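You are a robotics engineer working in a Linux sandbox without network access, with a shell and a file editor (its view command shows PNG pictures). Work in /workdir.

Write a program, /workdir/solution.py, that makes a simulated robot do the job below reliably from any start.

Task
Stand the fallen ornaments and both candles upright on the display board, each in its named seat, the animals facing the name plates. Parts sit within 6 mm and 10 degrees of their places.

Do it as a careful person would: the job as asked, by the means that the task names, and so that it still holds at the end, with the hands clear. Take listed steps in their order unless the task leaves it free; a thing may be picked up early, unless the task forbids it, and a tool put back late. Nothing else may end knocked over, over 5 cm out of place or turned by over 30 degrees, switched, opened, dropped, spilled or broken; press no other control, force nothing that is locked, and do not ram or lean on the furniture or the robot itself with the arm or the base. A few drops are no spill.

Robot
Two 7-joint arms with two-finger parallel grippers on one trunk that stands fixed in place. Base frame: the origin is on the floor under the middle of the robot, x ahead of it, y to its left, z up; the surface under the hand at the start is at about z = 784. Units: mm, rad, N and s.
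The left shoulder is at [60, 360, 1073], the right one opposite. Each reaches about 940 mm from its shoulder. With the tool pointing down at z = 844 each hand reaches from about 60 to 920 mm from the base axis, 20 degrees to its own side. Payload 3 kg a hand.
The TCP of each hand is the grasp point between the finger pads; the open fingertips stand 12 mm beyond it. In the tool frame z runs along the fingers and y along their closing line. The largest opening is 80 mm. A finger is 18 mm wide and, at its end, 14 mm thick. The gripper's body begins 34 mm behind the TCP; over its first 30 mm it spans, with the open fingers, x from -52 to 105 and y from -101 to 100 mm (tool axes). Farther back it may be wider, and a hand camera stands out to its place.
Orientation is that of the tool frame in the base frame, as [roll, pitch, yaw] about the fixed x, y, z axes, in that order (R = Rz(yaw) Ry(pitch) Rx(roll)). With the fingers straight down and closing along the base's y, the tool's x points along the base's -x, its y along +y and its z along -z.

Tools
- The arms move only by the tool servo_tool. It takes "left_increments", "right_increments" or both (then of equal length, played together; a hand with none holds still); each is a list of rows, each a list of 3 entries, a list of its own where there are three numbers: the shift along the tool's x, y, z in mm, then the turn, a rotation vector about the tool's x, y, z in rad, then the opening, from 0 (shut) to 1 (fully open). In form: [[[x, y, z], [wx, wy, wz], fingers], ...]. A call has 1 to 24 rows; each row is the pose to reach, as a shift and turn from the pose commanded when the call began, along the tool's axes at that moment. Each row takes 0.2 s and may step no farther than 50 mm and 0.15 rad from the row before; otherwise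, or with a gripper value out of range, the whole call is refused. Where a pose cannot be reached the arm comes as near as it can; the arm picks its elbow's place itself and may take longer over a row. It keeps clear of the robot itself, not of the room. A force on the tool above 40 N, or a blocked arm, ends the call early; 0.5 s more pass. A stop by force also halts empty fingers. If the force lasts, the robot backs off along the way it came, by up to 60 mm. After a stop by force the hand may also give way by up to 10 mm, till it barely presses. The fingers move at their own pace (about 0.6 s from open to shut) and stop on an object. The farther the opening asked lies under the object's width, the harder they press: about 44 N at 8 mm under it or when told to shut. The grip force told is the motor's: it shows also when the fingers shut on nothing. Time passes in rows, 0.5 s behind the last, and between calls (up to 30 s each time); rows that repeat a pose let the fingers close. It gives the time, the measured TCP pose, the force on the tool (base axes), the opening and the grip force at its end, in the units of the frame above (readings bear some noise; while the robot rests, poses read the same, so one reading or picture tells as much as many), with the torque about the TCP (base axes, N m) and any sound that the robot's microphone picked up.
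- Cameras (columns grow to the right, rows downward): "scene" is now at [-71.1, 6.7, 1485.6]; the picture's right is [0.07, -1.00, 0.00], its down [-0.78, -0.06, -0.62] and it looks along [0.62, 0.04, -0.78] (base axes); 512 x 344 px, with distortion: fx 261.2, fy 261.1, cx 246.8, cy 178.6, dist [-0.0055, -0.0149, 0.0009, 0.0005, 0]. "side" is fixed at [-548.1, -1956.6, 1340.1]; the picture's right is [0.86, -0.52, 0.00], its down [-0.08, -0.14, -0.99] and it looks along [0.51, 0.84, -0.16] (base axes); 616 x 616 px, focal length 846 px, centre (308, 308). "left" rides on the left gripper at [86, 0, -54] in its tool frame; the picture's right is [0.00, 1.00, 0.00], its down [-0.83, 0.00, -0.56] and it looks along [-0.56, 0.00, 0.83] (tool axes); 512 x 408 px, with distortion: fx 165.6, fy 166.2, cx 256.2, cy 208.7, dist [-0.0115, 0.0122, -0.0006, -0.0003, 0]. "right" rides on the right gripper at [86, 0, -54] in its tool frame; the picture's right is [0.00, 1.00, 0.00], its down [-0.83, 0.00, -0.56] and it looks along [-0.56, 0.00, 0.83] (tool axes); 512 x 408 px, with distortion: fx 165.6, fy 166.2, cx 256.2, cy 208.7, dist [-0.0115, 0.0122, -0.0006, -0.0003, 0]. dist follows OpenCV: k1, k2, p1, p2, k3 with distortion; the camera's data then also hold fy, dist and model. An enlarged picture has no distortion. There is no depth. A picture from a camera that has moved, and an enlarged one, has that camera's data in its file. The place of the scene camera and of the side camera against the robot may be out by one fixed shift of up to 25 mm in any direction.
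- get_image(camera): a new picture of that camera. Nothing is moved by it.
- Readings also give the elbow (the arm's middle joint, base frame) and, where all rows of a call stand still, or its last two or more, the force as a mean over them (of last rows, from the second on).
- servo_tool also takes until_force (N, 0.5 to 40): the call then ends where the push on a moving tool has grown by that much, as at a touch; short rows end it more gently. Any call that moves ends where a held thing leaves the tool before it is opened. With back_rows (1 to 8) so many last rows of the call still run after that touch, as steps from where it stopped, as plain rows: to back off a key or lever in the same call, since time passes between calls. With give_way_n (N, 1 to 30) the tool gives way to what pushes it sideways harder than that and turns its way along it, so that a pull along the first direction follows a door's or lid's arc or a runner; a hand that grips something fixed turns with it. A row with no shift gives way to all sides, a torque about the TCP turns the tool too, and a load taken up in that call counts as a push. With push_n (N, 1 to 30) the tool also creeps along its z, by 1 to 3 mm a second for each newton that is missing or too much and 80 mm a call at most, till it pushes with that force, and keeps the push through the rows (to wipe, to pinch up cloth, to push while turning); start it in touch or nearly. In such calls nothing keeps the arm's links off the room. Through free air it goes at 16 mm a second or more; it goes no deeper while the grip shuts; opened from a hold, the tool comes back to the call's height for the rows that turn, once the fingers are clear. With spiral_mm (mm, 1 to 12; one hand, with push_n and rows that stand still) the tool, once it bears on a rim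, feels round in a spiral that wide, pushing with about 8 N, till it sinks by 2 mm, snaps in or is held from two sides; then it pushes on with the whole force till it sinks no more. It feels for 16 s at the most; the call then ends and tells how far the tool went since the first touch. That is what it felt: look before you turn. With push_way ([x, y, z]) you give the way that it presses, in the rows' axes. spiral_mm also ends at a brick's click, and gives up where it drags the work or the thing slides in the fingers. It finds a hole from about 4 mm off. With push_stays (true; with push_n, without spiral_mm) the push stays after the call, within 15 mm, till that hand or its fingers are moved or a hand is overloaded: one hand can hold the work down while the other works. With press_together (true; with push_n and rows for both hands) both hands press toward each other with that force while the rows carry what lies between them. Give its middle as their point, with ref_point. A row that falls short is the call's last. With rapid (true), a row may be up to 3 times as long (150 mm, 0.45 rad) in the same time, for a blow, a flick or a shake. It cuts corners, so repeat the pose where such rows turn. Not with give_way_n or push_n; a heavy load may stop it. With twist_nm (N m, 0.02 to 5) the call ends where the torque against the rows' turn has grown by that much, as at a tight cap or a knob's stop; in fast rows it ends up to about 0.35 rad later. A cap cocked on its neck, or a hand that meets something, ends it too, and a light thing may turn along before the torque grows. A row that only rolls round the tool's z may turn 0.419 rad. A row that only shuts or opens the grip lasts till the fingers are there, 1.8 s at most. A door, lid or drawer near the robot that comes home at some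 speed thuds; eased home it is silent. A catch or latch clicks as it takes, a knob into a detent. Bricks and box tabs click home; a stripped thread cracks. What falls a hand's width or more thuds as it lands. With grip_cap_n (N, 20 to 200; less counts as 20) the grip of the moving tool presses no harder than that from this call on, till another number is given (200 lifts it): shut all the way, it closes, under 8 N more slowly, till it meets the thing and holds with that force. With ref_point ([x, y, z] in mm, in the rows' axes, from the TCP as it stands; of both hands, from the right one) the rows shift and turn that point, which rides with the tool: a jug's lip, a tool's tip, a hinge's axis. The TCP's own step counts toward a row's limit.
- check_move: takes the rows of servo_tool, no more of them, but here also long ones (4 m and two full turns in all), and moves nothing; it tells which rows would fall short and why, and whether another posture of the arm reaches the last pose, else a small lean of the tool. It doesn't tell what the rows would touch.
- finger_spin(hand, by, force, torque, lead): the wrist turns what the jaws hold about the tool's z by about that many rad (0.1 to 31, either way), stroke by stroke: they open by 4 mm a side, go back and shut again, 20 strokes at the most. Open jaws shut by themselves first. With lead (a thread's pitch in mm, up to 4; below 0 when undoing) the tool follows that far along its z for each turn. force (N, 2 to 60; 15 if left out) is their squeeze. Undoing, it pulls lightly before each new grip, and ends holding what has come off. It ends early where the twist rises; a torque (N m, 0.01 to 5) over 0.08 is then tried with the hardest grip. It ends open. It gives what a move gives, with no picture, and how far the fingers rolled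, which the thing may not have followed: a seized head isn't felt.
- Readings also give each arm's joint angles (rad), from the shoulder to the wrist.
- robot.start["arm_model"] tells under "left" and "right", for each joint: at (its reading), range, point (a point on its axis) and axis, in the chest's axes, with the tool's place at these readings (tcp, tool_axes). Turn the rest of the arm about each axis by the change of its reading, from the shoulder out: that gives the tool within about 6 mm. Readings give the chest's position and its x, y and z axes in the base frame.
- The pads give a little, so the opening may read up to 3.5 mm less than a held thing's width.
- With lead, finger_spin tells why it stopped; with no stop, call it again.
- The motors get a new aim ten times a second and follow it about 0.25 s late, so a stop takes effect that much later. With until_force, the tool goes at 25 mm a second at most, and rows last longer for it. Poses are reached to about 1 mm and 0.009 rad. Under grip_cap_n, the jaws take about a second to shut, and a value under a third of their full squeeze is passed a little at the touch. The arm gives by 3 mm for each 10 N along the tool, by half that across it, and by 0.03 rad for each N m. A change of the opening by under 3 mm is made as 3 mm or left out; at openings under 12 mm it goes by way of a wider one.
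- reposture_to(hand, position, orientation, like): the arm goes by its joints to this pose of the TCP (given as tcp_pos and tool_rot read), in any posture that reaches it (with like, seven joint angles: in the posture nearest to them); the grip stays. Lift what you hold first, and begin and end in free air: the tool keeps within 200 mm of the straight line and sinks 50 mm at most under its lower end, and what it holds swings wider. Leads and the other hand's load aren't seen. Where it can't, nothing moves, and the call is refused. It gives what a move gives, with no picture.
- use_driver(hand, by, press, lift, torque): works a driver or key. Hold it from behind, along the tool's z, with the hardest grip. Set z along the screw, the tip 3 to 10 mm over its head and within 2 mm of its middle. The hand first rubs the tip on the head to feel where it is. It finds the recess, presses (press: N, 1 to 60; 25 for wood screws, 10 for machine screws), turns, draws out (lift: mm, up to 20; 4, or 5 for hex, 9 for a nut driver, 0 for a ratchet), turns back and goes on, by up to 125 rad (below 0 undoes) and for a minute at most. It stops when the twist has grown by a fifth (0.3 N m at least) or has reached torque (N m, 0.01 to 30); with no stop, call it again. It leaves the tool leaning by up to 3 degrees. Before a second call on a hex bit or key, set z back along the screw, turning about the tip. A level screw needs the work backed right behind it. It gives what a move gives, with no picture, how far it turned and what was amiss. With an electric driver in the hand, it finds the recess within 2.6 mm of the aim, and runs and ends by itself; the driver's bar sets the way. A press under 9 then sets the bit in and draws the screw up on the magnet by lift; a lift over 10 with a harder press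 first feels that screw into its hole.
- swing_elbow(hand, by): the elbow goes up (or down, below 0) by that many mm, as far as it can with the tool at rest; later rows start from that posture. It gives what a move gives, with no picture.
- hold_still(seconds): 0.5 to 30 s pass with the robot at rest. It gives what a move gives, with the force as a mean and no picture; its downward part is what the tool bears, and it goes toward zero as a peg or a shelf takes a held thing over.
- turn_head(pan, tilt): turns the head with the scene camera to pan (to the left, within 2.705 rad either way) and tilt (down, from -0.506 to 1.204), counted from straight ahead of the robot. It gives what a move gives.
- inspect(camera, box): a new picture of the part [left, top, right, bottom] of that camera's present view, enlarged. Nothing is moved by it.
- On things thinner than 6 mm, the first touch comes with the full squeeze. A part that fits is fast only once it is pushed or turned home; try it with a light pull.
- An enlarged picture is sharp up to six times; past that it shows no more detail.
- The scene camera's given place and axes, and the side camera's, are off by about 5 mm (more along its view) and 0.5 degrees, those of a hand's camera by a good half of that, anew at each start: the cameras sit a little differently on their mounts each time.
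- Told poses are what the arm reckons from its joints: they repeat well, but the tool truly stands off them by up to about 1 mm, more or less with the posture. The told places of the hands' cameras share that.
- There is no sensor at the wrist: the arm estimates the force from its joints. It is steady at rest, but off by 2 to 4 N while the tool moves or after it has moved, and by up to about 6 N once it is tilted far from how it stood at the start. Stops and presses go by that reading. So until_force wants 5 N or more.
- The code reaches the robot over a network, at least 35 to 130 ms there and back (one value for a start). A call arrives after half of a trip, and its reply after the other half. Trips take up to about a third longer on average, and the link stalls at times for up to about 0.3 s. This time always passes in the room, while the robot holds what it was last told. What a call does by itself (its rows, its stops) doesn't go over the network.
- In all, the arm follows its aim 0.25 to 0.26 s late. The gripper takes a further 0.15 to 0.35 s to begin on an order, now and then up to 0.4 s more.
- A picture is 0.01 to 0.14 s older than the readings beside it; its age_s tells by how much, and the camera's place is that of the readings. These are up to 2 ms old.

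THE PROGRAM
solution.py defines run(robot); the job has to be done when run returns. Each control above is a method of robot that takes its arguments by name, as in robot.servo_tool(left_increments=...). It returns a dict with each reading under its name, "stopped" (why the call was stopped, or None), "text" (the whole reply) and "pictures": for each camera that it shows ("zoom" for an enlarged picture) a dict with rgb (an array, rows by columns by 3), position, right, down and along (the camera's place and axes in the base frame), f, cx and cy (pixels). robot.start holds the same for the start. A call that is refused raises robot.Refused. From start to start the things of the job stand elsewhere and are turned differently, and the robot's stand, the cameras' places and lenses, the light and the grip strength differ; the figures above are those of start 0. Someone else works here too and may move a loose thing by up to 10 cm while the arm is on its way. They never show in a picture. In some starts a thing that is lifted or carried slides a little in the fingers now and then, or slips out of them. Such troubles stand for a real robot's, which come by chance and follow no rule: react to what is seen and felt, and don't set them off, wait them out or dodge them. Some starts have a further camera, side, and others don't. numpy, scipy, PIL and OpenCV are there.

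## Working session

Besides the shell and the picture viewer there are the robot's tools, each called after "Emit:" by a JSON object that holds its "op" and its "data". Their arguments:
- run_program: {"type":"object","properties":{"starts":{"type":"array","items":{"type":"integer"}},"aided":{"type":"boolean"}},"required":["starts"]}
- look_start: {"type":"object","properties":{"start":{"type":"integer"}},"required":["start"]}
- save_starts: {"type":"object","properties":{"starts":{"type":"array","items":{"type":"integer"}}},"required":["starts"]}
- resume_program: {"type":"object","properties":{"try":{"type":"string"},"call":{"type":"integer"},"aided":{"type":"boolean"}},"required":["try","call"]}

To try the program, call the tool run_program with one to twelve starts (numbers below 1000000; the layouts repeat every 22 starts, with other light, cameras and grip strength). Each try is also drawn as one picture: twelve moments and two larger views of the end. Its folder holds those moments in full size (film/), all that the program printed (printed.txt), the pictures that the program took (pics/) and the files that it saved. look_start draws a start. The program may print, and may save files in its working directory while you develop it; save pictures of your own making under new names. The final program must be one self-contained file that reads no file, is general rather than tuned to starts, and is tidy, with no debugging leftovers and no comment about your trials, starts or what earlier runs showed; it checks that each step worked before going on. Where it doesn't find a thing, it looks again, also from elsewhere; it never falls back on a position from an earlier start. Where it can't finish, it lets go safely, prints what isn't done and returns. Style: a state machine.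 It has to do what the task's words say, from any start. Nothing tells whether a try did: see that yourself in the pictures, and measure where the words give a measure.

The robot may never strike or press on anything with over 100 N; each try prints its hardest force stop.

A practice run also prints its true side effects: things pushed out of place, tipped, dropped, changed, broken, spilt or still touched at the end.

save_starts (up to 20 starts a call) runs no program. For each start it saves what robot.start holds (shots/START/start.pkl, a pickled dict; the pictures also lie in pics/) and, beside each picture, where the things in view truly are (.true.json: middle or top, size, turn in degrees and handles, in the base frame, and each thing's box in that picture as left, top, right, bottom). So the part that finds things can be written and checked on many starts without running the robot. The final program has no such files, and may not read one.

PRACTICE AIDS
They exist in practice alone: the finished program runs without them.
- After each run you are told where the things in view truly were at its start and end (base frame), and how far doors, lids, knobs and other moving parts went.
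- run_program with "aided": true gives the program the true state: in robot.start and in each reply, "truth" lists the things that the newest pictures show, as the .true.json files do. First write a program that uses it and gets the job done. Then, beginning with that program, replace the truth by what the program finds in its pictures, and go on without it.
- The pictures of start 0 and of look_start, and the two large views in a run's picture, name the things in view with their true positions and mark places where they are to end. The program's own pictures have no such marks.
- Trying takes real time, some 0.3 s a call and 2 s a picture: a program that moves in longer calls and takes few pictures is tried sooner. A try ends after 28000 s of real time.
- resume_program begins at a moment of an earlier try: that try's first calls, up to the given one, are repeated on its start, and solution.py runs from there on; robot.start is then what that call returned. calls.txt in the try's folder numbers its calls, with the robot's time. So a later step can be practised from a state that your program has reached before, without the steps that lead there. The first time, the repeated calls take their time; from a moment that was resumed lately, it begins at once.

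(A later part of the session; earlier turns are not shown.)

```bash
cd /workdir && cat src/50_camera.py src/52_board.py src/54_finder.py
```

```text
# ------------------------------------------------------------------- cameras

# A tone is (brightness against the picture's median, redness, blueness), all logarithmic: mean and spread.
TABLE_TONE = np.array([0, 0.01, -0.11])
COLOURS = {
    "ochre": ((-0.3, 0.27, -0.75), (0.5, 0.08, 0.18)), "brown": ((-0.9, 0.43, -0.45), (0.4, 0.09, 0.13)),
    "gold": ((-0.1, 0.25, -0.68), (0.6, 0.12, 0.22)), "orange": ((-0.1, 0.76, -0.85), (0.5, 0.17, 0.2)),
    "green": ((-0.3, -0.42, -0.23), (0.45, 0.09, 0.09)), "slate": ((-0.35, -0.09, 0.05), (0.4, 0.045, 0.05)),
    "black": ((-1.3, -0.02, -0.02), (0.3, 0.07, 0.07)), "white": ((0.4, -0.04, -0.01), (0.45, 0.035, 0.04)),
    "grey": ((-0.4, -0.05, -0.01), (0.4, 0.035, 0.04)), "leaf": ((-0.7, -0.35, -0.6), (0.6, 0.2, 0.3)),
    "pale": ((0.5, 0.01, -0.1), (0.4, 0.06, 0.12))}
OUTWARD_MIXES = {"gold": (0, -1, 2), "pale": (0, 1, -2), "band": (1, 0, 0), "foot": (-1, -1, 0)}
SURROUNDINGS = (
    ((0, 0.01, -0.1), (0.45, 0.035, 0.045)),      # table and tray
    ((-0.2, 0.22, -0.18), (0.4, 0.08, 0.07)),     # wood
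    ((-0.4, -0.2, -0.12), (0.4, 0.06, 0.05)),     # felt
    ((0.5, 0.08, -0.32), (0.4, 0.05, 0.08)),      # name plates
    ((0, 0, -0.2), (1.5, 0.8, 0.8)))              # anything else


def camera_frame(picture):
    axes = np.array([picture["right"], picture["down"], picture["along"]]).T
    return pose(Rotation.from_matrix(axes).as_matrix(), picture["position"])


class View:
    """An undistorted picture, with the parts of the robot that stood in its way."""

    def __init__(self, camera, picture, boxes, balls):
        self.camera, self.boxes, self.balls = camera, Boxes(boxes), balls
        self.told = camera_frame(picture)
        self.focal, self.middle = picture["f"], np.array([picture["cx"], picture["cy"]]) - 0.5
        self.size = np.array(picture["rgb"].shape[1::-1])
        red, green, blue = np.log(cv2.GaussianBlur(picture["rgb"].astype(np.float32), (0, 0), 0.8) + 10).transpose(2, 0, 1)
        self.tones = np.dstack([(red + green + blue) / 3, red - green, blue - green])
        self.tints = {}

    def tint(self, colour):
        """The chance that each pixel shows this colour and not the surroundings."""
        def likelihood(mean, spread):
            return np.exp(-0.5 * (((tones - mean) / spread) ** 2).sum(2)) / np.prod(spread)

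        if colour not in self.tints:
            tones = cv2.resize(self.tones, None, fx=0.5, fy=0.5, interpolation=cv2.INTER_AREA) - self.camera.cast
            tones[..., 0] -= np.median(tones[..., 0])
            tones = np.maximum(tones, (-1.4, -0.7, -0.9))
            own = likelihood(*COLOURS[colour])
            chance = own / (own + sum(likelihood(*other) for other in SURROUNDINGS))
            self.tints[colour] = cv2.resize(chance.astype(np.float32), tuple(self.size))
        return self.tints[colour]

    @property
    def frame(self):
        return self.told @ self.camera.error

    @property
    def eye(self):
        return self.frame[:3, 3]

    @property
    def distance(self):
        """About how far off the table is in the middle of the picture."""
        return (self.eye[2] - TABLE_HEIGHT - 20) / max(-self.frame[2, 2], 0.4)

    def pixels(self, points):
        seen = apply(inverse(self.frame), points.reshape(-1, 3))
        pixels = seen[:, :2] / np.maximum(seen[:, 2:], 1e-3) * self.focal + self.middle
        return pixels.reshape(points.shape[:-1] + (2,))

    def inside(self, points):
        pixels = self.pixels(points)
        return ((pixels > 1) & (pixels < self.size - 2)).all(-1)

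    def sample(self, image, points):
        """The image's values at a grid of points (rows, columns, 3)."""
        pixels = np.clip(self.pixels(points), -9, 9999).astype(np.float32)
        return cv2.remap(image, pixels[..., 0], pixels[..., 1], cv2.INTER_LINEAR, borderMode=cv2.BORDER_REPLICATE)

    def sees(self, points, screens=()):
        """Which points are in the picture and hidden neither by the robot nor by the given balls."""
        flat, eye = points.reshape(-1, 3), self.eye
        hidden = screened(eye, flat, np.vstack([self.balls, *screens])) | self.boxes.cut(eye, flat, 1.5)
        return (self.inside(flat) & ~hidden).reshape(points.shape[:-1])

    def edges(self, points, normals, reach, mixes):
        """How far along each normal the nearest clear edge lies, and how clear it is (0 to 1).

        Only a rise of a point's mix of the tones counts; where the mix is all zero, any change does.
        """
        pixel = np.linalg.norm(points - self.eye, axis=1).mean() / self.focal
        step = max(0.2, pixel / 2)
        count = math.ceil(reach / step) + 4
        offsets = np.arange(-count, count + 1) * step
        rays = points[:, None] + normals[:, None] * offsets[:, None]
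        slopes = ndimage.gaussian_filter1d(self.sample(self.tones, rays), 2, axis=1, order=1) * 5
        strength = np.where(mixes.any(1)[:, None], np.maximum(np.einsum("nsk,nk->ns", slopes, mixes), 0),
                            np.linalg.norm(slopes * (1, 2.5, 2), axis=2))
        best = (strength * np.exp(-0.5 * (offsets / reach) ** 2))[:, 4:-4].argmax(1) + 4
        before, peak, after = (strength[np.arange(len(points)), best + k] for k in (-1, 0, 1))
        found = offsets[best] + step * np.clip(0.5 * (before - after) / np.minimum(before - 2 * peak + after, -1e-9), -1, 1)
        usable = self.inside(rays[:, [0, -1]]).all(1) & (np.abs(found) < reach)
        return found, np.minimum(peak / 0.15, 1) * usable


class Camera:
    """The head's camera or a hand's, with the error of its mount as far as that is known."""

    def __init__(self, cell, name):
        self.cell, self.name, self.hand = cell, name, cell.hands.get(name)
        self.error, self.cast, self.anchor = np.eye(4), np.zeros(3), None
        self.adopt(cell.robot.start["pictures"][name])

    def adopt(self, picture):
        self.mount = inverse(self.hand.tool) @ camera_frame(picture) if self.hand else camera_frame(picture)
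        self.focal, self.middle = picture["f"], np.array([picture["cx"], picture["cy"]])
        self.size = np.array(picture["rgb"].shape[1::-1])

    @property
    def frame(self):
        return (self.hand.tool @ self.mount if self.hand else self.mount) @ self.error

    def look(self, balls=None):
        """An enlarged picture of the given balls, or the whole picture."""
        low, high = np.zeros(2), self.size
        if balls is not None:
            balls = move_balls(inverse(self.frame), np.array(balls, float).reshape(-1, 4))
            rim = (balls[:, None, :3] + balls[:, None, 3:] * np.vstack([np.eye(3), -np.eye(3)])).reshape(-1, 3)
            pixels = np.clip(rim[:, :2] / np.maximum(rim[:, 2:], 5) * self.focal + self.middle, 0, self.size)
            half = self.size * max(1 / 12, (np.ptp(pixels, axis=0) / self.size).max() / 2)
            middle = np.clip((pixels.min(0) + pixels.max(0)) / 2, half, self.size - half)
            low, high = middle - half, middle + half
        reply = self.cell.call("inspect", camera=self.name, box=[int(round(edge)) for edge in (*low, *high)])
        boxes, balls = [], []
        for hand in self.cell.hands.values():
            gripper = Gripper.at(hand.width)
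            boxes += (gripper.in_view if hand is self.hand else gripper.boxes).moved(hand.tool)
            balls += hand.solid(gripper=False)[1]
        return View(self, reply["pictures"]["zoom"], boxes, np.vstack(balls))


def sensitivity(frame, points, normals):
    """How far each point moves along its normal for a small twist in the given frame."""
    normals = normals @ frame[:3, :3]
    return np.hstack([normals, np.cross(apply(inverse(frame), points), normals)])


def robust(offsets, clearness, reach, worth):
    """Weights for the edges of one picture, which together count as so many independent ones."""
    weights = clearness / (1 + (offsets / (0.35 * reach)) ** 2)
    return np.sqrt(weights * min(1.0, worth / max(weights.sum(), 1e-9)))


# --------------------------------------------------------- finding the board

WOOD_RISES, LIGHT_FALLS = np.array([0, 2.0, 0]), np.array([-0.6, 0, 0])


def border(centre, half, is_round=False):
    """Points on the border of a rectangle or circle of the board, with their outward normals."""
    if is_round:
        angles = np.arange(40) * math.pi / 20
        normals = np.column_stack([np.cos(angles), np.sin(angles), 0 * angles])
        return centre + normals * half[0], normals
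    sides = [(normal, along * t) for normal, along in ((X, Y), (-X, Y), (Y, X), (-Y, X)) for t in np.linspace(-0.84, 0.84, 11)]
    normals, spread = np.array(sides).transpose(1, 0, 2)
    return centre + (normals + spread) * (*half, 0), normals


def board_edges(board, eye, seats=SEATS):
    """Borders of the name plates and of the felt that shows in the seats: points, normals and kinds of edge."""
    points, normals, kinds = [], [], []
    for seat in seats:
        rim, outward = border(seat.centre, seat.half, seat.round)
        wall_shows = ((apply(inverse(board), eye) - rim) * outward).sum(1) < 0
        plate, around = border(np.array([PLATE_X, seat.centre[1], PLATE_Z]), PLATE_HALF)
        points += [rim - np.outer(wall_shows, Z * FELT_DEPTH), plate]
        normals += [outward, around]
        kinds += [WOOD_RISES] * len(rim) + [LIGHT_FALLS] * len(plate)
    points, normals = apply(board, np.vstack(points)), np.vstack(normals) @ board[:3, :3].T
    return points, unit(np.cross(np.cross(Z, normals), eye - points)), np.array(kinds)


def match_board(view, near, reach, yaws, cell_size, screens=()):
    """The board's frame where its drawing fits the picture best, and the correlation there."""
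    def grid(half):
        x, y = np.meshgrid(*[np.arange(-n, n + 1) * cell_size for n in (half // cell_size)], indexing="ij")
        return np.dstack([x, y, 0 * x])

    drawn = grid(BOARD_HALF + 14)
    drawing = np.zeros(drawn.shape[:2] + (2,), np.float32)
    drawing[(np.abs(drawn[..., :2]) < BOARD_HALF).all(2)] = (0.4, 0.2)
    for seat in SEATS:
        offset = (drawn - seat.centre)[..., :2] / seat.half
        drawing[np.linalg.norm(offset, 2 if seat.round else np.inf, axis=2) < 1] = (-0.2, 0)
        drawing[(np.abs(drawn[..., :2] - (PLATE_X, seat.centre[1])) < PLATE_HALF).all(2)] = (0.1, 0.35)
    ground, best = grid(BOARD_HALF + 14 + reach), (-1, None)
    for yaw in yaws:
        frame = near @ pose(turn(Z, yaw))
        points = apply(frame, ground.reshape(-1, 3)).reshape(ground.shape)
        seen = (view.sees(points, screens) if screens else view.inside(points)).astype(np.float32)
        tones = view.sample(view.tones, points)
        tones = np.dstack([tones[..., 1], -tones[..., 2] - 0.1]) * seen[..., None]
        product, energy, drawn_energy = (cv2.matchTemplate(a, b, cv2.TM_CCORR) for a, b in (
            (tones, drawing), ((tones ** 2).sum(2), np.ones_like(drawing[..., 0])), (seen, (drawing ** 2).sum(2))))
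        scores = product / np.sqrt(np.abs(energy * drawn_energy) + 0.01 * (drawing ** 2).sum() ** 2)
        row, column = np.unravel_index(scores.argmax(), scores.shape)
        if scores.max() > best[0]:
            best = scores.max(), frame @ pose(None, ground[row, column] - drawn[0, 0])
    return best[1], best[0]


def calibrate(board, views, board_play, camera_play, screens=()):
    """Fits the board's frame and the cameras' errors to the edges in all views.

    A play says how far (mm, then rad) each is expected to be off. Returns the board and the share of edges met.
    """
    cameras = list(dict.fromkeys(view.camera for view in views))
    before = [camera.error for camera in cameras]
    plays = np.concatenate([board_play] + [camera_play] * len(cameras) + [(0.6,) * 3 + (0.0003,) * 3] * len(views))
    first, change = board, np.zeros(len(plays))
    for reach in (8, 5, 3, 2, 2, 1.5):
        rows, wanted, met = [np.diag(1 / plays)], [-change / plays], []
        for number, view in enumerate(views):
            points, normals, kinds = board_edges(board, view.eye)
            seen = view.sees(points, screens)
            if seen.sum() < 12:
                continue
            points, normals = points[seen], normals[seen]
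            offsets, clearness = view.edges(points, normals, reach, kinds[seen])
            row = np.zeros((len(points), len(plays)))
            row[:, :6] = sensitivity(board, points, normals)
            own = 6 * (1 + len(cameras) + number)
            for column in (6 + 6 * cameras.index(view.camera), own):
                row[:, column:column + 6] = -sensitivity(view.frame, points, normals)
            offsets -= row[:, own:own + 6] @ change[own:own + 6]
            weights = robust(offsets, clearness, reach, 80) / 0.3
            rows.append(row * weights[:, None])
            wanted.append(offsets * weights)
            met.append((clearness > 0.5) & (np.abs(offsets) < 1))
        change += np.linalg.lstsq(np.vstack(rows), np.concatenate(wanted), rcond=None)[0]
        board = first @ twist(change[:6])
        for camera, error, part in zip(cameras, before, change[6:].reshape(-1, 6)):
            camera.error = error @ twist(part)
    return board, np.concatenate(met).mean() if met else 0.0


# -------------------------------------------------------- finding the things

LYING_PLAY = np.array([30, 30, 2.5, 0.1, 0.1, 0.5])
STANDING_PLAY = np.array([30, 30, 2.0, 0.004, 0.004, 0.5])
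HELD_PLAY = np.array([4, 1.5, 4, 0.08, 0.15, 0.08])
SEATED_PLAY = np.array([5, 5, 3, 0.06, 0.06, 0.15])
GOOD, SURE, DOUBTFUL = 0.7, 0.5, 0.42
NEAR_SEARCH, WIDE_SEARCH = (6, 4, 3, 2, 1.5, 1.2), (12, 9, 6, 4, 3, 2, 1.5, 1.2)


def fit(shape, guess, views, play, screens=(), reaches=NEAR_SEARCH, pivot=None):
    """Moves a thing from the guess until its outline lies on the edges in the views.

    The play says how far it may be off along and about the axes of the pivot (mm, then rad), which
    is its centre unless given. Each view may be shifted a little too, the head's more than a hand's.
    """
    plays = np.concatenate([play] + [[0.5 if view.camera.hand else 2.5] * 3 for view in views])
    pivot = pose(None, apply(guess, shape.centre)) if pivot is None else pivot
    axes, frame, change = pivot[:3, :3], guess, np.zeros(len(plays))
    for reach in reaches:
        rows, wanted = [np.diag(1 / plays)], [-change / plays]
        for number, view in enumerate(views):
            own = slice(6 + 3 * number, 9 + 3 * number)
            points, normals, mixes = visible_outline(shape, shifted(frame, change[own]), view, screens)
            if len(points) > 10:
                offsets, clearness = view.edges(points, normals, reach, mixes)
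                weights = robust(offsets, clearness, reach, 40) / (0.1 + np.linalg.norm(points[0] - view.eye) / 700)
                row = np.zeros((len(points), len(plays)))
                row[:, :6], row[:, own] = sensitivity(shifted(pivot, axes @ change[:3] + change[own]), points, normals), normals
                rows.append(row * weights[:, None])
                wanted.append(offsets * weights)
        change += np.linalg.lstsq(np.vstack(rows), np.concatenate(wanted), rcond=None)[0]
        frame = pivot @ twist(change[:6]) @ inverse(pivot) @ guess
    return tool_pose(frame[:3, 3], frame[:3, 2], guess[:3, 1]) if shape.discs else frame


def is_upright(frame):
    return frame[2, 2] > math.cos(12 * DEG)


def levelled(frame):
    """The nearest pose that stands exactly upright."""
    return tool_pose(frame[:3, 3], Z, frame[:3, 1])


def fit_resting(shape, guess, views, screens, reaches=NEAR_SEARCH):
    guess, play = (levelled(guess), STANDING_PLAY) if is_upright(guess) else (guess, LYING_PLAY)
    return fit(shape, guess, views, play, screens, reaches)


def visible_outline(shape, frame, view, screens):
    if np.linalg.norm(apply(frame, shape.centre) - view.eye) < shape.radius + 5:
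        return np.zeros((3, 0, 3))
    points, normals, kinds = shape.outline(frame, view.eye)
    if shape.leafy and is_upright(frame):
        kinds = np.where(apply(inverse(frame), points)[:, 2] < 4, "foot", kinds)
    leaves = move_balls(frame, shape.foliage)
    seen = view.sees(points, [*screens, leaves]) & ~view.camera.cell.in_board(points)
    return points[seen], normals[seen], np.array([OUTWARD_MIXES.get(kind, (0, 0, 0)) for kind in kinds[seen]]).reshape(-1, 3)


def agreement(shape, frame, view, screens=()):
    """How well the picture bears out a pose, from 0 to 1: by edges on the outline and by colour within it."""
    points, normals, mixes = visible_outline(shape, frame, view, screens)
    if len(points) < 25:
        return 0.0
    slack = max(0.8, np.linalg.norm(points[0] - view.eye) / view.focal)
    offsets, clearness = view.edges(points, normals, 3 * slack, mixes)
    on_edges = np.mean(np.minimum(1, 1.5 * clearness) * np.exp(-0.5 * (offsets / slack) ** 2))
    return float((0.65 * on_edges + 0.35 * colour_match(shape, frame, view, screens, on_edges)) * min(1, len(points) / 70))


def colour_match(shape, frame, view, screens, otherwise):
    """How well the shape's sign colour fills the parts that should have it, and keeps to them."""
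    centre, cell_size = apply(frame, shape.centre), shape.radius / 25
    if shape.leafy:
        leaves = apply(frame, shape.foliage[:, :3])
        leaves = leaves[view.sees(leaves)]
        return min(1, 1.5 * view.sample(view.tint(shape.sign), leaves[None]).mean()) if len(leaves) > 12 else otherwise
    sight, distance = looking(view.eye, centre), np.linalg.norm(centre - view.eye)
    drawing = sketch(shape, inverse(sight) @ frame, distance / cell_size, 35)
    plane = picture_plane(sight, distance, cell_size, 35)
    seen = view.sees(plane, screens) & ndimage.binary_dilation(drawing, iterations=6)
    own = np.isin(drawing, [number + 1 for number, (colour, _) in enumerate(shape.parts) if colour == shape.sign]) & seen
    if own.sum() < 30:
        return otherwise
    tint = view.sample(view.tint(shape.sign), plane)
    return math.sqrt(min(1, 1.6 * tint[own].mean())) * (tint[own].sum() + 1) / (tint[seen].sum() + 1)


def picture_plane(sight, distance, cell_size, half):
    """A square grid of points across a sight line."""
    steps = np.arange(-half, half + 1) * cell_size
    plane = np.dstack([*np.meshgrid(steps, steps), np.full((len(steps),) * 2, distance)])
    return apply(sight, plane.reshape(-1, 3)).reshape(plane.shape)


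def spots(view, shape):
    """Sight lines to the places where the picture has the shape's sign colour, the strongest first."""
    size = 0.3 * view.focal * (150 if shape.leafy else shape.least_width) / view.distance
    chance = cv2.GaussianBlur(cv2.resize(view.tint(shape.sign), None, fx=0.25, fy=0.25, interpolation=cv2.INTER_AREA), (0, 0), size / 4)
    peaks = np.argwhere((chance == ndimage.maximum_filter(chance, int(size) + 3)) & (chance > 0.15))
    peaks = peaks[np.argsort(-chance[tuple(peaks.T)])]
    rays = np.column_stack([(peaks[:, ::-1] * 4 + 1.5 - view.middle) / view.focal, np.ones(len(peaks))])
    return unit(rays) @ view.frame[:3, :3].T


def slopes_doubled(image, full):
    """Edge directions with doubled angles, so that their sense does not count; edges of 'full' strength give 1."""
    across, down = (cv2.Sobel(image, cv2.CV_32F, *way).reshape(image.shape[:2] + (-1,)) / 8 for way in ((1, 0), (0, 1)))
    doubled = np.dstack([(across ** 2 - down ** 2).sum(2), (2 * across * down).sum(2)])
    return doubled / (np.linalg.norm(doubled, axis=2, keepdims=True) + full ** 2)


def sketch(shape, local, scale, half):
    """Draws the thing as seen along z: for each pixel, the number of the part that shows (0 for none)."""
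    corners = shape.silhouettes(local, 16)[0]
    pieces = [(one[:, 2].mean(), number + 1, one) for number, one in enumerate(corners)]
    pieces += [(0, len(corners) + 2, rim) for rim in shape.disc_rims(local, np.zeros(3))]
    circle = np.array([(math.cos(angle), math.sin(angle), 0) for angle in np.arange(10) * math.pi / 5])
    pieces += [(ball[2], len(corners) + 1, ball[:3] + circle * ball[3]) for ball in move_balls(local, shape.foliage)]
    drawing = np.zeros((2 * half + 1,) * 2, np.uint8)
    for _, number, one in sorted(pieces, key=lambda piece: -piece[0]):
        pixels = one[:, :2] / np.maximum(one[:, 2:], 5) * scale + half
        cv2.fillConvexPoly(drawing, (pixels * 8).astype(np.int32), number, shift=3)
    return drawing


def slid(frame, anchor, eye, ray, normal):
    """The pose slid across the plane with this normal until its point 'anchor' lies on the sight line."""
    point = apply(frame, anchor)
    return shifted(frame, eye + ray * ((point - eye) @ normal) / (ray @ normal) - point)


def best_matches(view, shape, frames, anchor, normal, screens, count):
    """Slides each pose to where its sketch matches the picture, and returns those that match best.

    The poses start with their anchors on one sight line.
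    """
    leafy = shape.leafy
    cell_size, slack = (4.0, 20) if leafy else (2.0, 13)
    half = int((np.linalg.norm(shape.balls[:, :3] - anchor, axis=1) + shape.balls[:, 3]).max() / cell_size) + 5
    middle = apply(np.array(frames), anchor).mean(0)
    sight, distance = looking(view.eye, middle), np.linalg.norm(middle - view.eye)
    plane = picture_plane(sight, distance, cell_size, half + slack)
    seen = view.sees(plane, screens).astype(np.float32)
    blur = max(0.5, 0.4 * cell_size * view.focal / distance)
    colours = [colour for colour, _ in shape.parts] + [shape.sign] + ["pale"] * bool(shape.discs)
    tints = {colour: view.sample(cv2.GaussianBlur(view.tint(colour), (0, 0), blur), plane) for colour in set(colours)}
    gains = {colour: (tint - 0.35) * seen * (1 if colour == shape.sign else 0.4) for colour, tint in tints.items()}
    tones = view.sample(cv2.GaussianBlur(view.tones, (0, 0), blur), plane) * np.float32((1, 2.5, 2))
    slopes = slopes_doubled(tones, 0.06) * seen[..., None]
    numbers = {colour: np.array([False] + [one == colour for one in colours], np.float32) for colour in gains}
    found = []
    for frame in frames:
        drawing = sketch(shape, inverse(sight) @ frame, distance / cell_size, half)
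        body = ((drawing > 0) & (drawing != len(shape.parts) + 1)).astype(np.float32)
        contour = slopes_doubled(cv2.GaussianBlur(body, (0, 0), 0.9), 0.15)
        scores = cv2.matchTemplate(slopes, contour, cv2.TM_CCORR) * (6 if leafy else 1)
        for colour, gain in gains.items():
            scores += cv2.matchTemplate(gain, numbers[colour][drawing], cv2.TM_CCORR)
        row, column = np.unravel_index(scores.argmax(), scores.shape)
        found.append((scores.max(), slid(frame, anchor, view.eye, plane[row + half, column + half] - view.eye, normal)))
    chosen = []
    for _, frame in sorted(found, key=lambda one: -one[0]):
        if len(chosen) < count and all(departs(frame, other, 8, 14, shape.centre) for other in chosen):
            chosen.append(frame)
    return chosen


def resting_guesses(view, shape, place, ground, screens):
    """The ways for the thing to lie about this place that match the picture best."""
    frames = [slid(shape.resting(turn(Z, yaw) @ rest, Z * ground), shape.sign_centre, view.eye, place - view.eye, Z)
              for rest in shape.rests
              for yaw in range(0, 360 // (shape.folds if abs(rest[2, 2]) > 0.99 and not shape.leafy else 1), 10)]
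    return best_matches(view, shape, frames, shape.sign_centre, Z, screens, 6)


def fit_held(shape, believed, pads, views, screens):
    """The pose of a held thing in two views, from the side and along the fingers. A far slide needs better proof."""
    def tried(guess, reaches=NEAR_SEARCH):
        frame = fit(shape, guess, views, HELD_PLAY, screens, reaches, pads)
        score = np.average([agreement(shape, frame, view, screens) for view in views], weights=(1 if shape.leafy else 2, 1))
        return score - np.dot(difference(believed, frame, gripped), (0.003, 0.0015)), frame

    def slipped(across, along, swing):
        return pads @ pose(turn(Y, swing), (across, 0, along)) @ inverse(pads) @ believed

    def best():
        return max(found, key=lambda one: one[0])

    gripped = apply(inverse(believed), pads[:3, 3])
    found = [(0.33, believed), tried(believed), tried(believed, WIDE_SEARCH)]
    if best()[0] < GOOD and abs(unit(views[0].eye - pads[:3, 3]) @ pads[:3, 1]) > 0.3:
        frames = [slipped(0, 0, swing) for swing in range(-40, 41, 8)]
        found += [tried(guess) for guess in best_matches(views[0], shape, frames, gripped, pads[:3, 1], screens, 3)]
    if best()[0] < (GOOD if shape.leafy else DOUBTFUL):
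        found += [tried(slipped(*slip), (8, *NEAR_SEARCH)) for slip in itertools.product((0, 8, -8), (0, 6, -6), (0, 9, -9))]
        found.append(tried(best()[1]))
    return best()[1]
```

```bash
cd /workdir && cat src/64_survey.py src/66_search.py
```

```text
# ---------------------------------------------------- looking round the table

BOARD_PLAY = (30, 30, 3, 0.0002, 0.0002, 0.05)
NEARBY_PLAY = (2, 2, 0.5, 0.0002, 0.0002, 0.003)
SLIDING_PLAY = (8, 8, 0.01, 0.00001, 0.00001, 0.02)
FIXED = (0.01,) * 3 + (0.00001,) * 3


def spot_board(cell):
    """Finds the board roughly with the head's camera. If that fails, the head turns and the hands draw back."""
    scene, (pan, tilt) = cell.cameras["scene"], cell.readings["head pan, tilt"]
    for draw_back in (False, True):
        for hand in cell.hands.values() if draw_back else ():
            hand.line(shifted(hand.tool, (min(0, 300 - hand.tool[0, 3]), 0, max(0, 1080 - hand.tool[2, 3]))), touch=TOUCH_N)
        for aside in (0, 0.35, -0.35):
            if abs(cell.readings["head pan, tilt"][0] - pan - aside) > 0.05:
                cell.call("turn_head", pan=pan + aside, tilt=tilt)
                scene.adopt(cell.call("get_image", camera="scene")["pictures"]["scene"])
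            near = pose(None, (550, 0, TABLE_HEIGHT + BOARD_THICKNESS))
            board, score = match_board(scene.look(), near, 300, range(-24, 25, 3), 5)
            if score > 0.6:
                return board
    raise Trouble("the display board is not to be seen")


def board_balls(board, ys, radius):
    return move_balls(board, np.array([(0, y, 0, radius) for y in ys], float))


def measure_cast(view, board):
    """The camera's colour cast, from the bare table in front of the board."""
    points = apply(board, [(x, y, -BOARD_THICKNESS) for x in range(-150, -80, 10) for y in range(-330, 331, 15)])
    points = points[view.sees(points)]
    if len(points) > 15:
        view.camera.cast[1:] = np.clip(np.median(view.sample(view.tones, points[None])[0], 0) - TABLE_TONE, -0.12, 0.12)[1:]


def board_views(hand):
    """Pictures of the board from several sides, taken with the hand's camera."""
    cell, views = hand.cell, []
    side = math.copysign(110, hand.arm.shoulder[1])
    for yaw, lean in ((0, 0), (0, 25), (80, 0), (170, -15), (-80, 0)):
        attitudes = [(yaw + more, lean) for more in (0, 15, -15)]
        tools = np.vstack([viewpoints(hand, apply(cell.board, (x, side, 0)), attitudes, (230, 270, 320)) for x in (-10, -70)])
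        obstacles = cell.obstacles(hand)
        costs = crowding(obstacles.hand_gap(tools, hand.width), 25, 45) + np.arange(len(tools)) / 10
        reach = next(reaches(hand, tools[:, None], costs, obstacles), None)
        if reach:
            reach.enter()
            views.append(cell.cameras[hand.name].look(board_balls(cell.board, (side - 130, side + 130), 100)))
            if len(views) == 1:
                board, score = match_board(views[0], cell.board, 60, range(-4, 5), 3)
                cell.board = cell.room = board if score > 0.5 else cell.board
                measure_cast(views[0], cell.board)
    return views


def close_views(camera, board):
    return [camera.look(board_balls(board, (y,), 100)) for y in (-220, 0, 220)]


def align_cameras(cell):
    """Finds the board exactly, and by it the errors in the mounts of all three cameras."""
    scene = cell.cameras["scene"]
    cell.board = cell.room = spot_board(cell)
    views = []
    for hand in cell.hands.values():
        hand.other.park()
        views += board_views(hand)
        hand.park()
    cell.board, met = calibrate(cell.board, views, BOARD_PLAY, (4, 4, 4, 0.007, 0.007, 0.007), cell.screens())
    cell.room = cell.board
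    if met < 0.6:
        raise Trouble("the hands' cameras do not make out the board")
    whole = scene.look(board_balls(cell.board, (-300, 300), 130))
    seen, _ = match_board(whole, cell.board, 70, range(-3, 4), 3)
    scene.error = inverse(scene.mount) @ shifted(scene.frame, (cell.board - seen)[:3, 3])
    calibrate(cell.board, close_views(scene, cell.board), FIXED, (15, 15, 15, 0.009, 0.009, 0.009), cell.screens())
    measure_cast(whole, cell.board)


def board_stays(cell, view):
    """Checks in a wide picture of the head's that the board lies where it did. If not, it is found again."""
    screens = cell.screens() + [move_balls(hand.tool, hand.load_balls()) for hand in cell.hands.values() if hand.load]
    board, met = calibrate(cell.board, [view], SLIDING_PLAY, FIXED, screens)
    if met > 0.5 and not departs(board, cell.board, 3, 0.5):
        return True
    matched = match_board(view, cell.board, 110, range(-20, 21, 2), 4, screens)[0]
    views = close_views(view.camera, matched)
    guesses = [cell.board, board, calibrate(matched, views, SLIDING_PLAY, FIXED, screens)[0]]
    board, met = max((calibrate(guess, views, SLIDING_PLAY, FIXED, screens) for guess in guesses), key=lambda one: one[1])
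    if met < 0.6 or not departs(board, cell.board, 2.5, 0.4):
        return True
    for thing in cell.placed():
        if cell.on_board(thing.pose[:3, 3]):
            thing.pose = board @ inverse(cell.board) @ thing.pose
    for camera in cell.cameras.values():
        camera.anchor = None
    cell.board = board
    return False


MOST_SETBACKS = 6
SEARCH_ORDER = ("flowers", "tiger", "spray", "candle", "lion", "panda", "rhino")


def zoom_on(camera, shape, frame):
    """An enlarged picture of a thing."""
    pot_alone = shape.leafy and camera.hand
    view = camera.look([(*apply(frame, Z * 40), 100) if pot_alone else (*apply(frame, shape.centre), shape.radius + 35)])
    return anchored(camera, view, shape, frame)


def anchored(camera, view, shape, frame):
    """The view set true by the board's edges, or where they are unclear, by those last seen from about here."""
    cell, told = camera.cell, view.told
    if cell.on_board(frame[:3, 3]):
        known = camera.anchor and not departs(camera.anchor[0], told, 90, 15)
        if known:
            view.told = camera.anchor[1] @ told
        board, met = calibrate(cell.board, [view], NEARBY_PLAY, FIXED, cell.screens() + [move_balls(frame, shape.balls)])
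        if met > 0.6 and not (known and departs(board, cell.board, 1.5, 1, apply(inverse(board), frame[:3, 3]))):
            view.told = cell.board @ inverse(board) @ view.told
            camera.anchor = (told, view.told @ inverse(told)) if camera.hand else None
    return view


def overview(cell):
    corners = [(x, y, 30, 150) for x in (-220, 300) for y in (-330, 330)] + [(345, 0, 150, 80)]
    return cell.cameras["scene"].look(move_balls(cell.room, np.array(corners, float)))


def spot_freshener(cell, view):
    """Finds the air freshener, a tall pale can behind the board that the hands must keep clear of."""
    probes = [((0, 27 * side, z), (0, 49 * side, z), 0.1) for side in (1, -1) for z in range(15, 200, 20)]
    probes += [((-12, y, z), (-out, y, 0), 0.08) for y in (-12, 0, 12) for z, out in ((6, 20), (14, 28))]
    probes += [((26, y, 208), (56, y, 212), 0.17) for y in (-12, 0, 12)]
    inner, outer, weights = (np.array(column, float) for column in zip(*probes))
    places = apply(cell.room, [(x, y, -BOARD_THICKNESS) for x in range(100, 386, 5) for y in range(-330, 351, 5)])
    ahead = unit((places - view.eye) * (1, 1, 0))
    axes = np.stack([ahead, np.cross(Z, ahead), np.broadcast_to(Z, ahead.shape)], 1)
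    inner, outer, paleness = places[:, None] + inner @ axes, places[:, None] + outer @ axes, view.tones @ np.float32((1, -2, 3))
    scores = (np.clip(view.sample(paleness, inner) - view.sample(paleness, outer), -0.4, 0.4) * view.inside(outer)) @ weights
    for thing in cell.placed():
        scores[cdist(places, apply(thing.pose, thing.shape.spheres[:, :3])).min(1) < 35] = 0
    best = (scores > scores.max() - 0.08) & (np.linalg.norm(places - places[scores.argmax()], axis=1) < 40)
    if scores.max() > 0.8:
        cell.freshener = pose(cell.room[:3, :3], places[best].mean(0))


def sightings(cell, thing, view):
    """Places on the table where the picture has the thing's colour and no other thing is known."""
    shape, places = thing.shape, []
    others = np.vstack([(0, 0, -1e4, 0)] + [move_balls(other.pose, other.shape.balls[other.shape.balls[:, 3] < 17])
                                            for other in cell.placed(thing)])
    height = cell.board[2, 3] + (80 if shape.leafy else 5)
    for ray in spots(view, shape):
        place = view.eye + ray * (height - view.eye[2]) / min(ray[2], -0.05)
        if cell.on_table(place + shape.leafy * 60 * unit(cell.room[:3, 3] - place)) and view.sees(place[None], [others])[0]:
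            places.append(place)
    return places


def identify(cell, thing, view, place):
    """How the thing would best lie about this place to explain the picture: (agreement, pose)."""
    shape, screens, found = thing.shape, cell.screens(thing), [(0.0, None)]
    place = next((seen for seen in sightings(cell, thing, view) if np.linalg.norm(seen - place) < shape.radius + 10), place)
    for guess in resting_guesses(view, shape, place, cell.ground(place), screens):
        guess = shifted(guess, Z * (cell.ground(apply(guess, shape.centre)) - cell.ground(place)))
        for reaches in (NEAR_SEARCH, WIDE_SEARCH):
            frame = fit_resting(shape, guess, [view], screens, reaches)
            if all(np.linalg.norm(apply(frame, shape.centre) - other.centre) > 28 for other in cell.placed(thing)):
                found.append((agreement(shape, frame, view, screens), frame))
    return max(found, key=lambda one: one[0])


def search(cell, thing, view):
    """Looks for the thing in a wide picture, and more closely wherever that has its colour."""
    found = [(SURE, None)]
    for place in sightings(cell, thing, view)[:4]:
        close = view.camera.look([(*place, thing.shape.radius + 45)])
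        found.append(identify(cell, thing, close, place))
        if found[-1][0] > GOOD:
            break
    thing.pose = max(found, key=lambda one: one[0])[1]


def confirm(cell, thing, view):
    """Checks that the thing is still where it was. If it has been moved, its pose is renewed or dropped."""
    shape, screens = thing.shape, cell.screens(thing)
    for closely in (False, True):
        view = zoom_on(view.camera, shape, thing.pose) if closely else view
        frame = fit_resting(shape, thing.pose, [view], screens)
        score = agreement(shape, frame, view, screens)
        if score > SURE and not departs(frame, thing.pose, 9, 12, shape.centre):
            return
    in_sight = view.sees(shape.outline(thing.pose, view.eye)[0], [*screens, move_balls(thing.pose, shape.foliage)]).mean()
    if in_sight > 0.45 or (shape.leafy and colour_match(shape, thing.pose, view, screens, 1) < 0.15):
        thing.pose, thing.seat = frame if score > GOOD else None, None


def sweep(cell, missing):
    """Looks for things that the head does not see from above each part of the table."""
    for x, y in itertools.product((-170, 60, 260), (-240, 0, 240)):
        hand = cell.hands["left" if y > 0 else "right"]
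        if any(thing.pose is None for thing in missing):
            hand.other.park()
            reach = plan_look(hand, apply(cell.room, [(x, y, 0)]), 330)
            if reach:
                reach.enter()
                view = cell.cameras[hand.name].look([(*apply(cell.room, (x, y, 0)), 220)])
                for thing in missing:
                    if thing.pose is None:
                        search(cell, thing, view)
    for thing in missing:
        thing.setbacks += 2 * (thing.pose is None)


def survey(cell):
    """Brings the places of all things up to date, with both hands out of the way."""
    cell.park_hands()
    view = overview(cell)
    board_stays(cell, view)
    for thing in cell.placed():
        confirm(cell, thing, view)
    for thing in sorted(cell.things, key=lambda thing: SEARCH_ORDER.index(thing.name)):
        if thing.pose is None:
            search(cell, thing, view)
    spot_freshener(cell, view)
    sweep(cell, [thing for thing in cell.things if thing.pose is None and thing.setbacks < MOST_SETBACKS])


def locate(cell, thing, views):
    """Fits a thing that rests somewhere to the views, the newest first. Older ones count as far as that one bears them out."""
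    shape, screens = thing.shape, cell.screens(thing)
    frames = [fit_resting(shape, thing.pose, views[:1], screens, reaches) for reaches in (NEAR_SEARCH, WIDE_SEARCH)]
    frames += [fit_resting(shape, nearest(seat.poses(cell.board), thing.pose), views[:1], screens)
               for seat in cell.free_seats(thing) if difference(seat.poses(cell.board)[0], thing.pose)[0] < 40]
    found = [(agreement(shape, frame, views[0], screens), frame) for frame in frames]
    if max(score for score, _ in found) < GOOD and not shape.leafy:
        score, frame = identify(cell, thing, views[0], thing.centre)
        found.append((score - 0.1, frame))
    score, frame = max(found, key=lambda one: one[0])
    if score < DOUBTFUL:
        thing.pose = thing.seat = None
        search(cell, thing, views[0].camera.look())
        raise Trouble(f"the {thing.name} is not where it was")
    for count in range(len(views), 1, -1):
        joint = [fit_resting(shape, guess, views[:count], screens, reaches)
                 for guess, reaches in ((thing.pose, NEAR_SEARCH), (frame, NEAR_SEARCH), (frame, WIDE_SEARCH))]
        scores = np.array([[agreement(shape, one, view, screens) for view in views[:count]] for one in joint])
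        best = scores.sum(1).argmax()
        if scores[best, 0] > score - 0.06:
            frame = joint[best]
            break
    thing.pose = frame


def examine(cell, thing):
    """Takes a close look at the thing with a hand's camera. Returns the views that it was fitted to."""
    shape = thing.shape
    views = [zoom_on(cell.cameras["scene"], shape, thing.pose)]
    for hand in sorted(cell.hands.values(), key=lambda hand: np.linalg.norm(hand.arm.shoulder - thing.centre)):
        reach = plan_look(hand, shape.landmarks(thing.pose), 200, [views[0].eye], thing)
        if reach:
            hand.other.park()
            reach.enter()
            views.insert(0, zoom_on(cell.cameras[hand.name], shape, thing.pose))
            break
    locate(cell, thing, views)
    return views
```

```bash
cd /workdir && cat src/70_plans.py
```

```text
# ------------------------------------------------------------------ planning

APPROACH, HOVER = 70.0, 45.0
SEAT_LEAN, POT_SEAT_LEAN = 41, 86
STANDING_HEADROOM = 6.0
PURPOSES = {"seat": 0.0, "stand": 3.0, "pass": 3.5, "lay": 14.0, "shift": 0.0}
MEETING_PLACES = ((405, 0, 885), (385, 0, 915), (385, 0, 965))


def approaches(tools):
    return np.stack([backed(tools, distance) for distance in (APPROACH, 40, 15, 0)], 1)


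def descents(tools):
    return np.stack([shifted(tools, Z * height) for height in (HOVER, 20, 0)], 1)


def clearance(obstacles, tools, opening):
    """The least clearance of the hand over each row of tool poses (n, k, 4, 4)."""
    flat = tools.reshape(-1, 4, 4)
    gaps = [obstacles.hand_gap(flat[first:first + 200], opening) for first in range(0, len(flat), 200)]
    return np.concatenate(gaps).reshape(tools.shape[:2]).min(1)


def seats_directly(shape, grasp):
    return grasp.lean <= (POT_SEAT_LEAN if shape.leafy else SEAT_LEAN) and not grasp.rough


def plan_lowering(hand, thing, grasp, places, costs, room):
    """A reach that sets the held thing down at one of the places, with this much room round it."""
    cell, tools = hand.cell, places @ grasp.tool
    obstacles, ways = cell.obstacles(hand, thing, parked=True), descents(tools)
    others = np.vstack([(0, 0, -1e4, 0), *cell.screens(thing)])
    costs = costs + crowding(clearance(obstacles, np.concatenate([ways, approaches(tools)], 1), grasp.opening), 2, 10)
    costs += crowding(obstacles.hand_gap(ways[:, 0], grasp.opening), 5, 25) / 2
    for number in np.flatnonzero(np.isfinite(costs)):
        balls = move_balls(places[number], thing.shape.balls)
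        costs[number] += crowding(ball_gaps(balls[None], others)[0], room, 2 * room + 10)
        costs[number] += crowding(obstacles.ball_gap(balls[None] + (0, 0, HOVER, 0))[0], 3, 10)
    reach = next(reaches(hand, ways, costs, obstacles, 48), None)
    if reach:
        reach.place = places[reach.number]
    return reach


def plan_seating(hand, thing, grasp):
    """A reach that sets the held thing into a free seat of its name; the reach's seat says which."""
    cell = hand.cell
    seats, places = zip(*[(seat, place) for seat in cell.free_seats(thing) for place in seat.poses(cell.board)])
    costs = np.array([grasp.lean / 30 + 0.002 * seat.centre[1] * -np.sign(hand.arm.shoulder[1]) for seat in seats])
    reach = plan_lowering(hand, thing, grasp, np.array(places), costs, 2)
    if reach:
        reach.seat = seats[reach.number]
    return reach


def edge_costs(cell, shape, places):
    """What it costs to lay a thing down so near to the board or to the table's edge."""
    from_edge = apply(inverse(cell.room) @ places, shape.spheres[:, :3])[..., :2] - FURNITURE[0][0][:2]
    from_board = np.abs(apply(inverse(cell.board) @ places, shape.spheres[:, :3])[..., :2]) - BOARD_HALF
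    return crowding(from_edge.min((1, 2)), 25, 50) + crowding(from_board.max(2).min(1), 6, 12)


def plan_putting(hand, thing, grasp, rotation):
    """A reach that puts the held thing on the free table before the board, tilted as by the rotation."""
    cell, shape = hand.cell, thing.shape
    wanted = 240 if shape.leafy else np.clip(cell.free_seats(thing)[0].centre[1], -120, 120)
    sites = list(itertools.product((-150, -200), range(-240, 241, 80), range(0, 360, 30)))
    places = np.array([cell.room @ shape.resting(turn(Z, yaw) @ rotation, (x, y, -BOARD_THICKNESS)) for x, y, yaw in sites])
    costs = np.array([abs(y - wanted) / 300 + (-150 - x) / 150 for x, y, _ in sites]) + edge_costs(cell, shape, places)
    return plan_lowering(hand, thing, grasp, places, costs, 35)


def plan_shifting(hand, thing, grasp, frame):
    """A reach that lays the thing down as it lay at this pose, but a little farther from the others."""
    def room(places):
        return ball_gaps(move_balls(np.array(places), shape.balls), others)

    cell, shape = hand.cell, thing.shape
    others, obstacles = np.vstack([(0, 0, -1e4, 0), *cell.screens(thing)]), cell.obstacles(hand, thing, parked=True)
    shifts = np.array([(x, side * y, 0) for x in (-5, -15, -30) for y in range(30, 81, 10) for side in (1, -1)], float)
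    costs = np.linalg.norm(shifts, axis=1) / 150 + crowding(-shifts[:, 0], 0, 15) / 2
    places, halfway = (np.array([shifted(frame, cell.board[:3, :3] @ shift * part) for shift in shifts]) for part in (1, 0.5))
    ways = approaches(places @ grasp.tool)
    costs += edge_costs(cell, shape, places) + crowding(room(places), 5, 100) + np.where(room(halfway) < room([frame]), np.inf, 0)
    costs += crowding(clearance(obstacles, np.concatenate([ways, shifted(halfway @ grasp.tool, Z * 12)[:, None]], 1), grasp.opening), 1, 10)
    reach = next(reaches(hand, ways, costs, obstacles), None)
    if reach:
        reach.place = places[reach.number]
    return reach


def mutual_gaps(one, other, relative, fine=False):
    """Gaps between two grippers, for poses (n, 4, 4) of the other in the frame of the one."""
    def gaps(gripper, frames, of):
        return gripper.boxes.distance(apply(frames, (of.fine_points if fine else of.points)[:, :3])).min(1)

    return np.minimum(gaps(one, relative, other), gaps(other, inverse(relative), one))


def passing_gap(given, taken, relative):
    """The least gap between the grippers while the taker comes in and the giver draws back."""
    coming = np.array([backed(relative, distance) for distance in (0, 12, 30, 60)])
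    going = np.array([shifted(relative, Z * distance) for distance in (0, 12, 30, 60)])
    return min(mutual_gaps(Gripper.at(given.width), Gripper.at(taken.opening), coming, True).min(),
               mutual_gaps(Gripper.at(given.opening), Gripper.at(taken.width), going, True).min())


@functools.cache
def takings(shape):
    """The grasps by which a second hand may take a thing over, as tool poses in its frame."""
    options = [(grasp, variant @ grasp.tool) for grasp in shape.grasps if seats_directly(shape, grasp)
               for variant in shape.variants(np.eye(4))]
    return [grasp for grasp, _ in options], np.array([tool for _, tool in options])


@functools.cache
def partners(shape, grasp):
    """The best grasps for taking the thing from a hand that holds it like this, with what they cost."""
    grasps, tools = takings(shape)
    relative, own = inverse(grasp.tool) @ tools, np.array([other.cost + other.lean / 30 for other in grasps])
    narrowest = Gripper.at(min(other.opening for other in grasps))
    least, found = own + crowding(mutual_gaps(Gripper.at(grasp.width), narrowest, relative), 2.5, 10), []
    for number in np.argsort(least)[:min(60, np.isfinite(least).sum())]:
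        if len(found) > 3 and least[number] > found[3][0]:
            break
        other = grasps[number]
        cost = own[number] + crowding(passing_gap(grasp, other, relative[number]), 2.5, 10)
        if np.isfinite(cost):
            found = sorted(found + [(float(cost), Grasp(tools[number], other.width, other.cost))], key=lambda one: one[0])
    return found


def meeting_poses(giver, grasp, other, upright):
    """Poses of a thing between the hands, such that each hand comes from its own side and from above."""
    ahead, side = grasp.tool[:3, 2], np.sign(giver.arm.shoulder[1])
    across = unit(other.tool[:3, 2] - ahead)
    down = -Z if upright else ahead + other.tool[:3, 2]
    own = tool_pose((grasp.tool[:3, 3] + other.tool[:3, 3]) / 2, down - across * (down @ across), across)
    attitudes = list(itertools.product((0, 30, -30, 60, -60), (0, 30, 60), (0, 25, -25)))
    frames = [pose(turn(Z, yaw) @ turn(Y, -pitch) @ turn(X, roll)) @ tool_pose((0, 0, 0), -Z, Y * side) @ inverse(own)
              for yaw, pitch, roll in attitudes]
    tolls = (0.004, 0.04, 0.02) if upright else (0.004, 0.002, 0.004)
    costs = [np.abs(attitude) @ tolls + place[2] / 100 for place in MEETING_PLACES for attitude in attitudes]
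    return np.array([shifted(frame, place) for place in MEETING_PLACES for frame in frames]), np.array(costs) - min(costs)


def plan_pass(giver, thing, grasp):
    """The giver's reach to a meeting of the hands; with it comes the taker's reach."""
    cell, taker, obstacles = giver.cell, giver.other, giver.cell.obstacles(without=thing)
    seatings = [(cost, plan_seating(taker, thing, other), other) for cost, other in partners(thing.shape, grasp)[:4]]
    for seating, other in sorted([(cost + reach.cost, other) for cost, reach, other in seatings if reach], key=lambda one: one[0]):
        frames, costs = meeting_poses(giver, grasp, other, thing.shape.leafy)
        costs += crowding(obstacles.ball_gap(move_balls(frames, thing.shape.balls)), 15, 35)
        giving, taking = approaches(frames @ grasp.tool), approaches(frames @ other.tool)
        costs += crowding(np.minimum(clearance(obstacles, giving, grasp.opening), clearance(obstacles, taking, other.opening)), 15, 35)
        costs += sum(hand.arm.postures(ways[:, -1])[1].min(1) for hand, ways in ((giver, giving), (taker, taking))) * 0.7
        for gives in itertools.islice(reaches(giver, giving, costs, obstacles, 24), 6):
            arm = giver.solid(gives.joints[-1], gripper=False)[1]
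            way, arms = taking[[gives.number]], Obstacles(obstacles.boxes.boxes, [obstacles.balls, *arm])
            takes = next(reaches(taker, way, crowding(clearance(arms, way, other.opening), 8, 20), arms), None)
            if takes and Obstacles([(np.eye(4), *ROBOT_STAND)], taker.solid(takes.joints[-1], gripper=False)[1]).hand_gap(
                    giving[gives.number], grasp.opening).min() > 8:
                gives.takes, takes.grasp = takes, other
                gives.cost = (gives.cost + takes.cost) / 2 + seating - seatings[0][0]
                return gives
    return None


def plan_onward(hand, thing, grasp, purpose, picked_at):
    if purpose == "seat":
        return plan_seating(hand, thing, grasp)
    if purpose == "pass":
        return plan_pass(hand, thing, grasp)
    if purpose == "shift":
        return plan_shifting(hand, thing, grasp, picked_at)
    return plan_putting(hand, thing, grasp, np.eye(3) if purpose == "stand" else picked_at[:3, :3])


def purpose_cost(shape, grasp, purpose):
    """How ill a grasp suits a purpose: to seat the thing, stand it up, pass it on, lay it aside or shift it."""
    if purpose == "seat":
        return grasp.lean / 30 if seats_directly(shape, grasp) else np.inf
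    if purpose == "stand":
        return float(crowding(grasp.headroom, STANDING_HEADROOM, 16))
    if purpose == "pass":
        return partners(shape, grasp)[0][0] if partners(shape, grasp) else np.inf
    return 0.0


def pick_obstacles(cell, thing):
    """What a hand must keep clear of to grip the thing, the ground that it lies on included."""
    ground = pose(None, (*thing.centre[:2], min(thing.shape.lowest(thing.pose) + 1.5, cell.ground(thing.centre) + 3)))
    return cell.obstacles(without=thing, more=[(ground, (-70, -70, -9), (70, 70, 0))])


def pick_options(cell, thing, rough):
    """The grasps that there is room for: each with the thing's pose that it belongs to, its way in and its cost."""
    shape, obstacles, options = thing.shape, pick_obstacles(cell, thing), []
    frames, floor = shape.variants(thing.pose), thing.shape.lowest(thing.pose)
    for grasp in [grasp for grasp in shape.grasps if rough or not grasp.rough]:
        tools = frames @ grasp.tool
        lowest = apply(tools, Gripper.at(grasp.opening).points[:, :3])[..., 2].min(1)
        options += [(grasp, frames[k], tools[k]) for k in np.flatnonzero((lowest > floor + 1) & (tools[:, 2, 2] < 0.15))]
    if not options:
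        return [], [], None, np.zeros(0)
    grasps, frames, tools = zip(*options)
    ways, openings = approaches(np.array(tools)), np.array([grasp.opening for grasp in grasps])
    costs, everything = np.array([grasp.cost for grasp in grasps]), cell.obstacles()
    for failed in thing.failed_grips:
        relative = inverse(failed) @ ways[:, -1]
        costs += 3 * ((np.abs(np.einsum("nii->ni", relative)).min(1) > 0.93) & (np.linalg.norm(relative[:, :3, 3], axis=1) < 8))
    for opening in set(openings):
        same = openings == opening
        passed = np.concatenate([ways[same], shifted(ways[same, -1:], Z * 30)], 1)
        costs[same] += crowding(clearance(obstacles, passed, opening), 1, 9)
        costs[same] += crowding(clearance(everything, ways[same, :1], opening), 4, 25) / 2
    return grasps, frames, ways, costs


def purpose_costs(shape, grasps, costs, purpose, bound):
    """The costs of the grasps with those of a purpose added. Passes are slow to judge, so only the likely ones are."""
    costs, totals = costs + PURPOSES[purpose], np.full(len(costs), np.inf)
    for number in np.argsort(costs)[:(costs < bound).sum()]:
        if purpose == "pass" and np.isfinite(totals).sum() > 24 and costs[number] > totals.min():
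            break
        totals[number] = costs[number] + purpose_cost(shape, grasps[number], purpose)
    return totals


def plan_pick(cell, thing, purposes):
    """The best reach to grip the thing for one of the purposes; with it come its grasp and purpose."""
    grasps, frames, ways, costs = pick_options(cell, thing, "shift" in purposes)
    best = None
    for purpose in purposes if np.isfinite(costs).any() else ():
        totals = purpose_costs(thing.shape, grasps, costs, purpose, best.cost if best else np.inf)
        for hand in cell.hands.values():
            tried = set()
            for reach in reaches(hand, ways, totals, cell.obstacles(hand, parked=True)):
                grasp = grasps[reach.number]
                if len(tried) > 8 or (best and reach.cost > best.cost):
                    break
                onward = None if grasp in tried else plan_onward(hand, thing, grasp, purpose, frames[reach.number])
                tried.add(grasp)
                if onward:
                    reach.cost += onward.cost / 2
                    reach.grasp, reach.place, reach.purpose = grasp, frames[reach.number], purpose
                    best = reach if best is None or reach.cost < best.cost else best
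                    break
    return best
```

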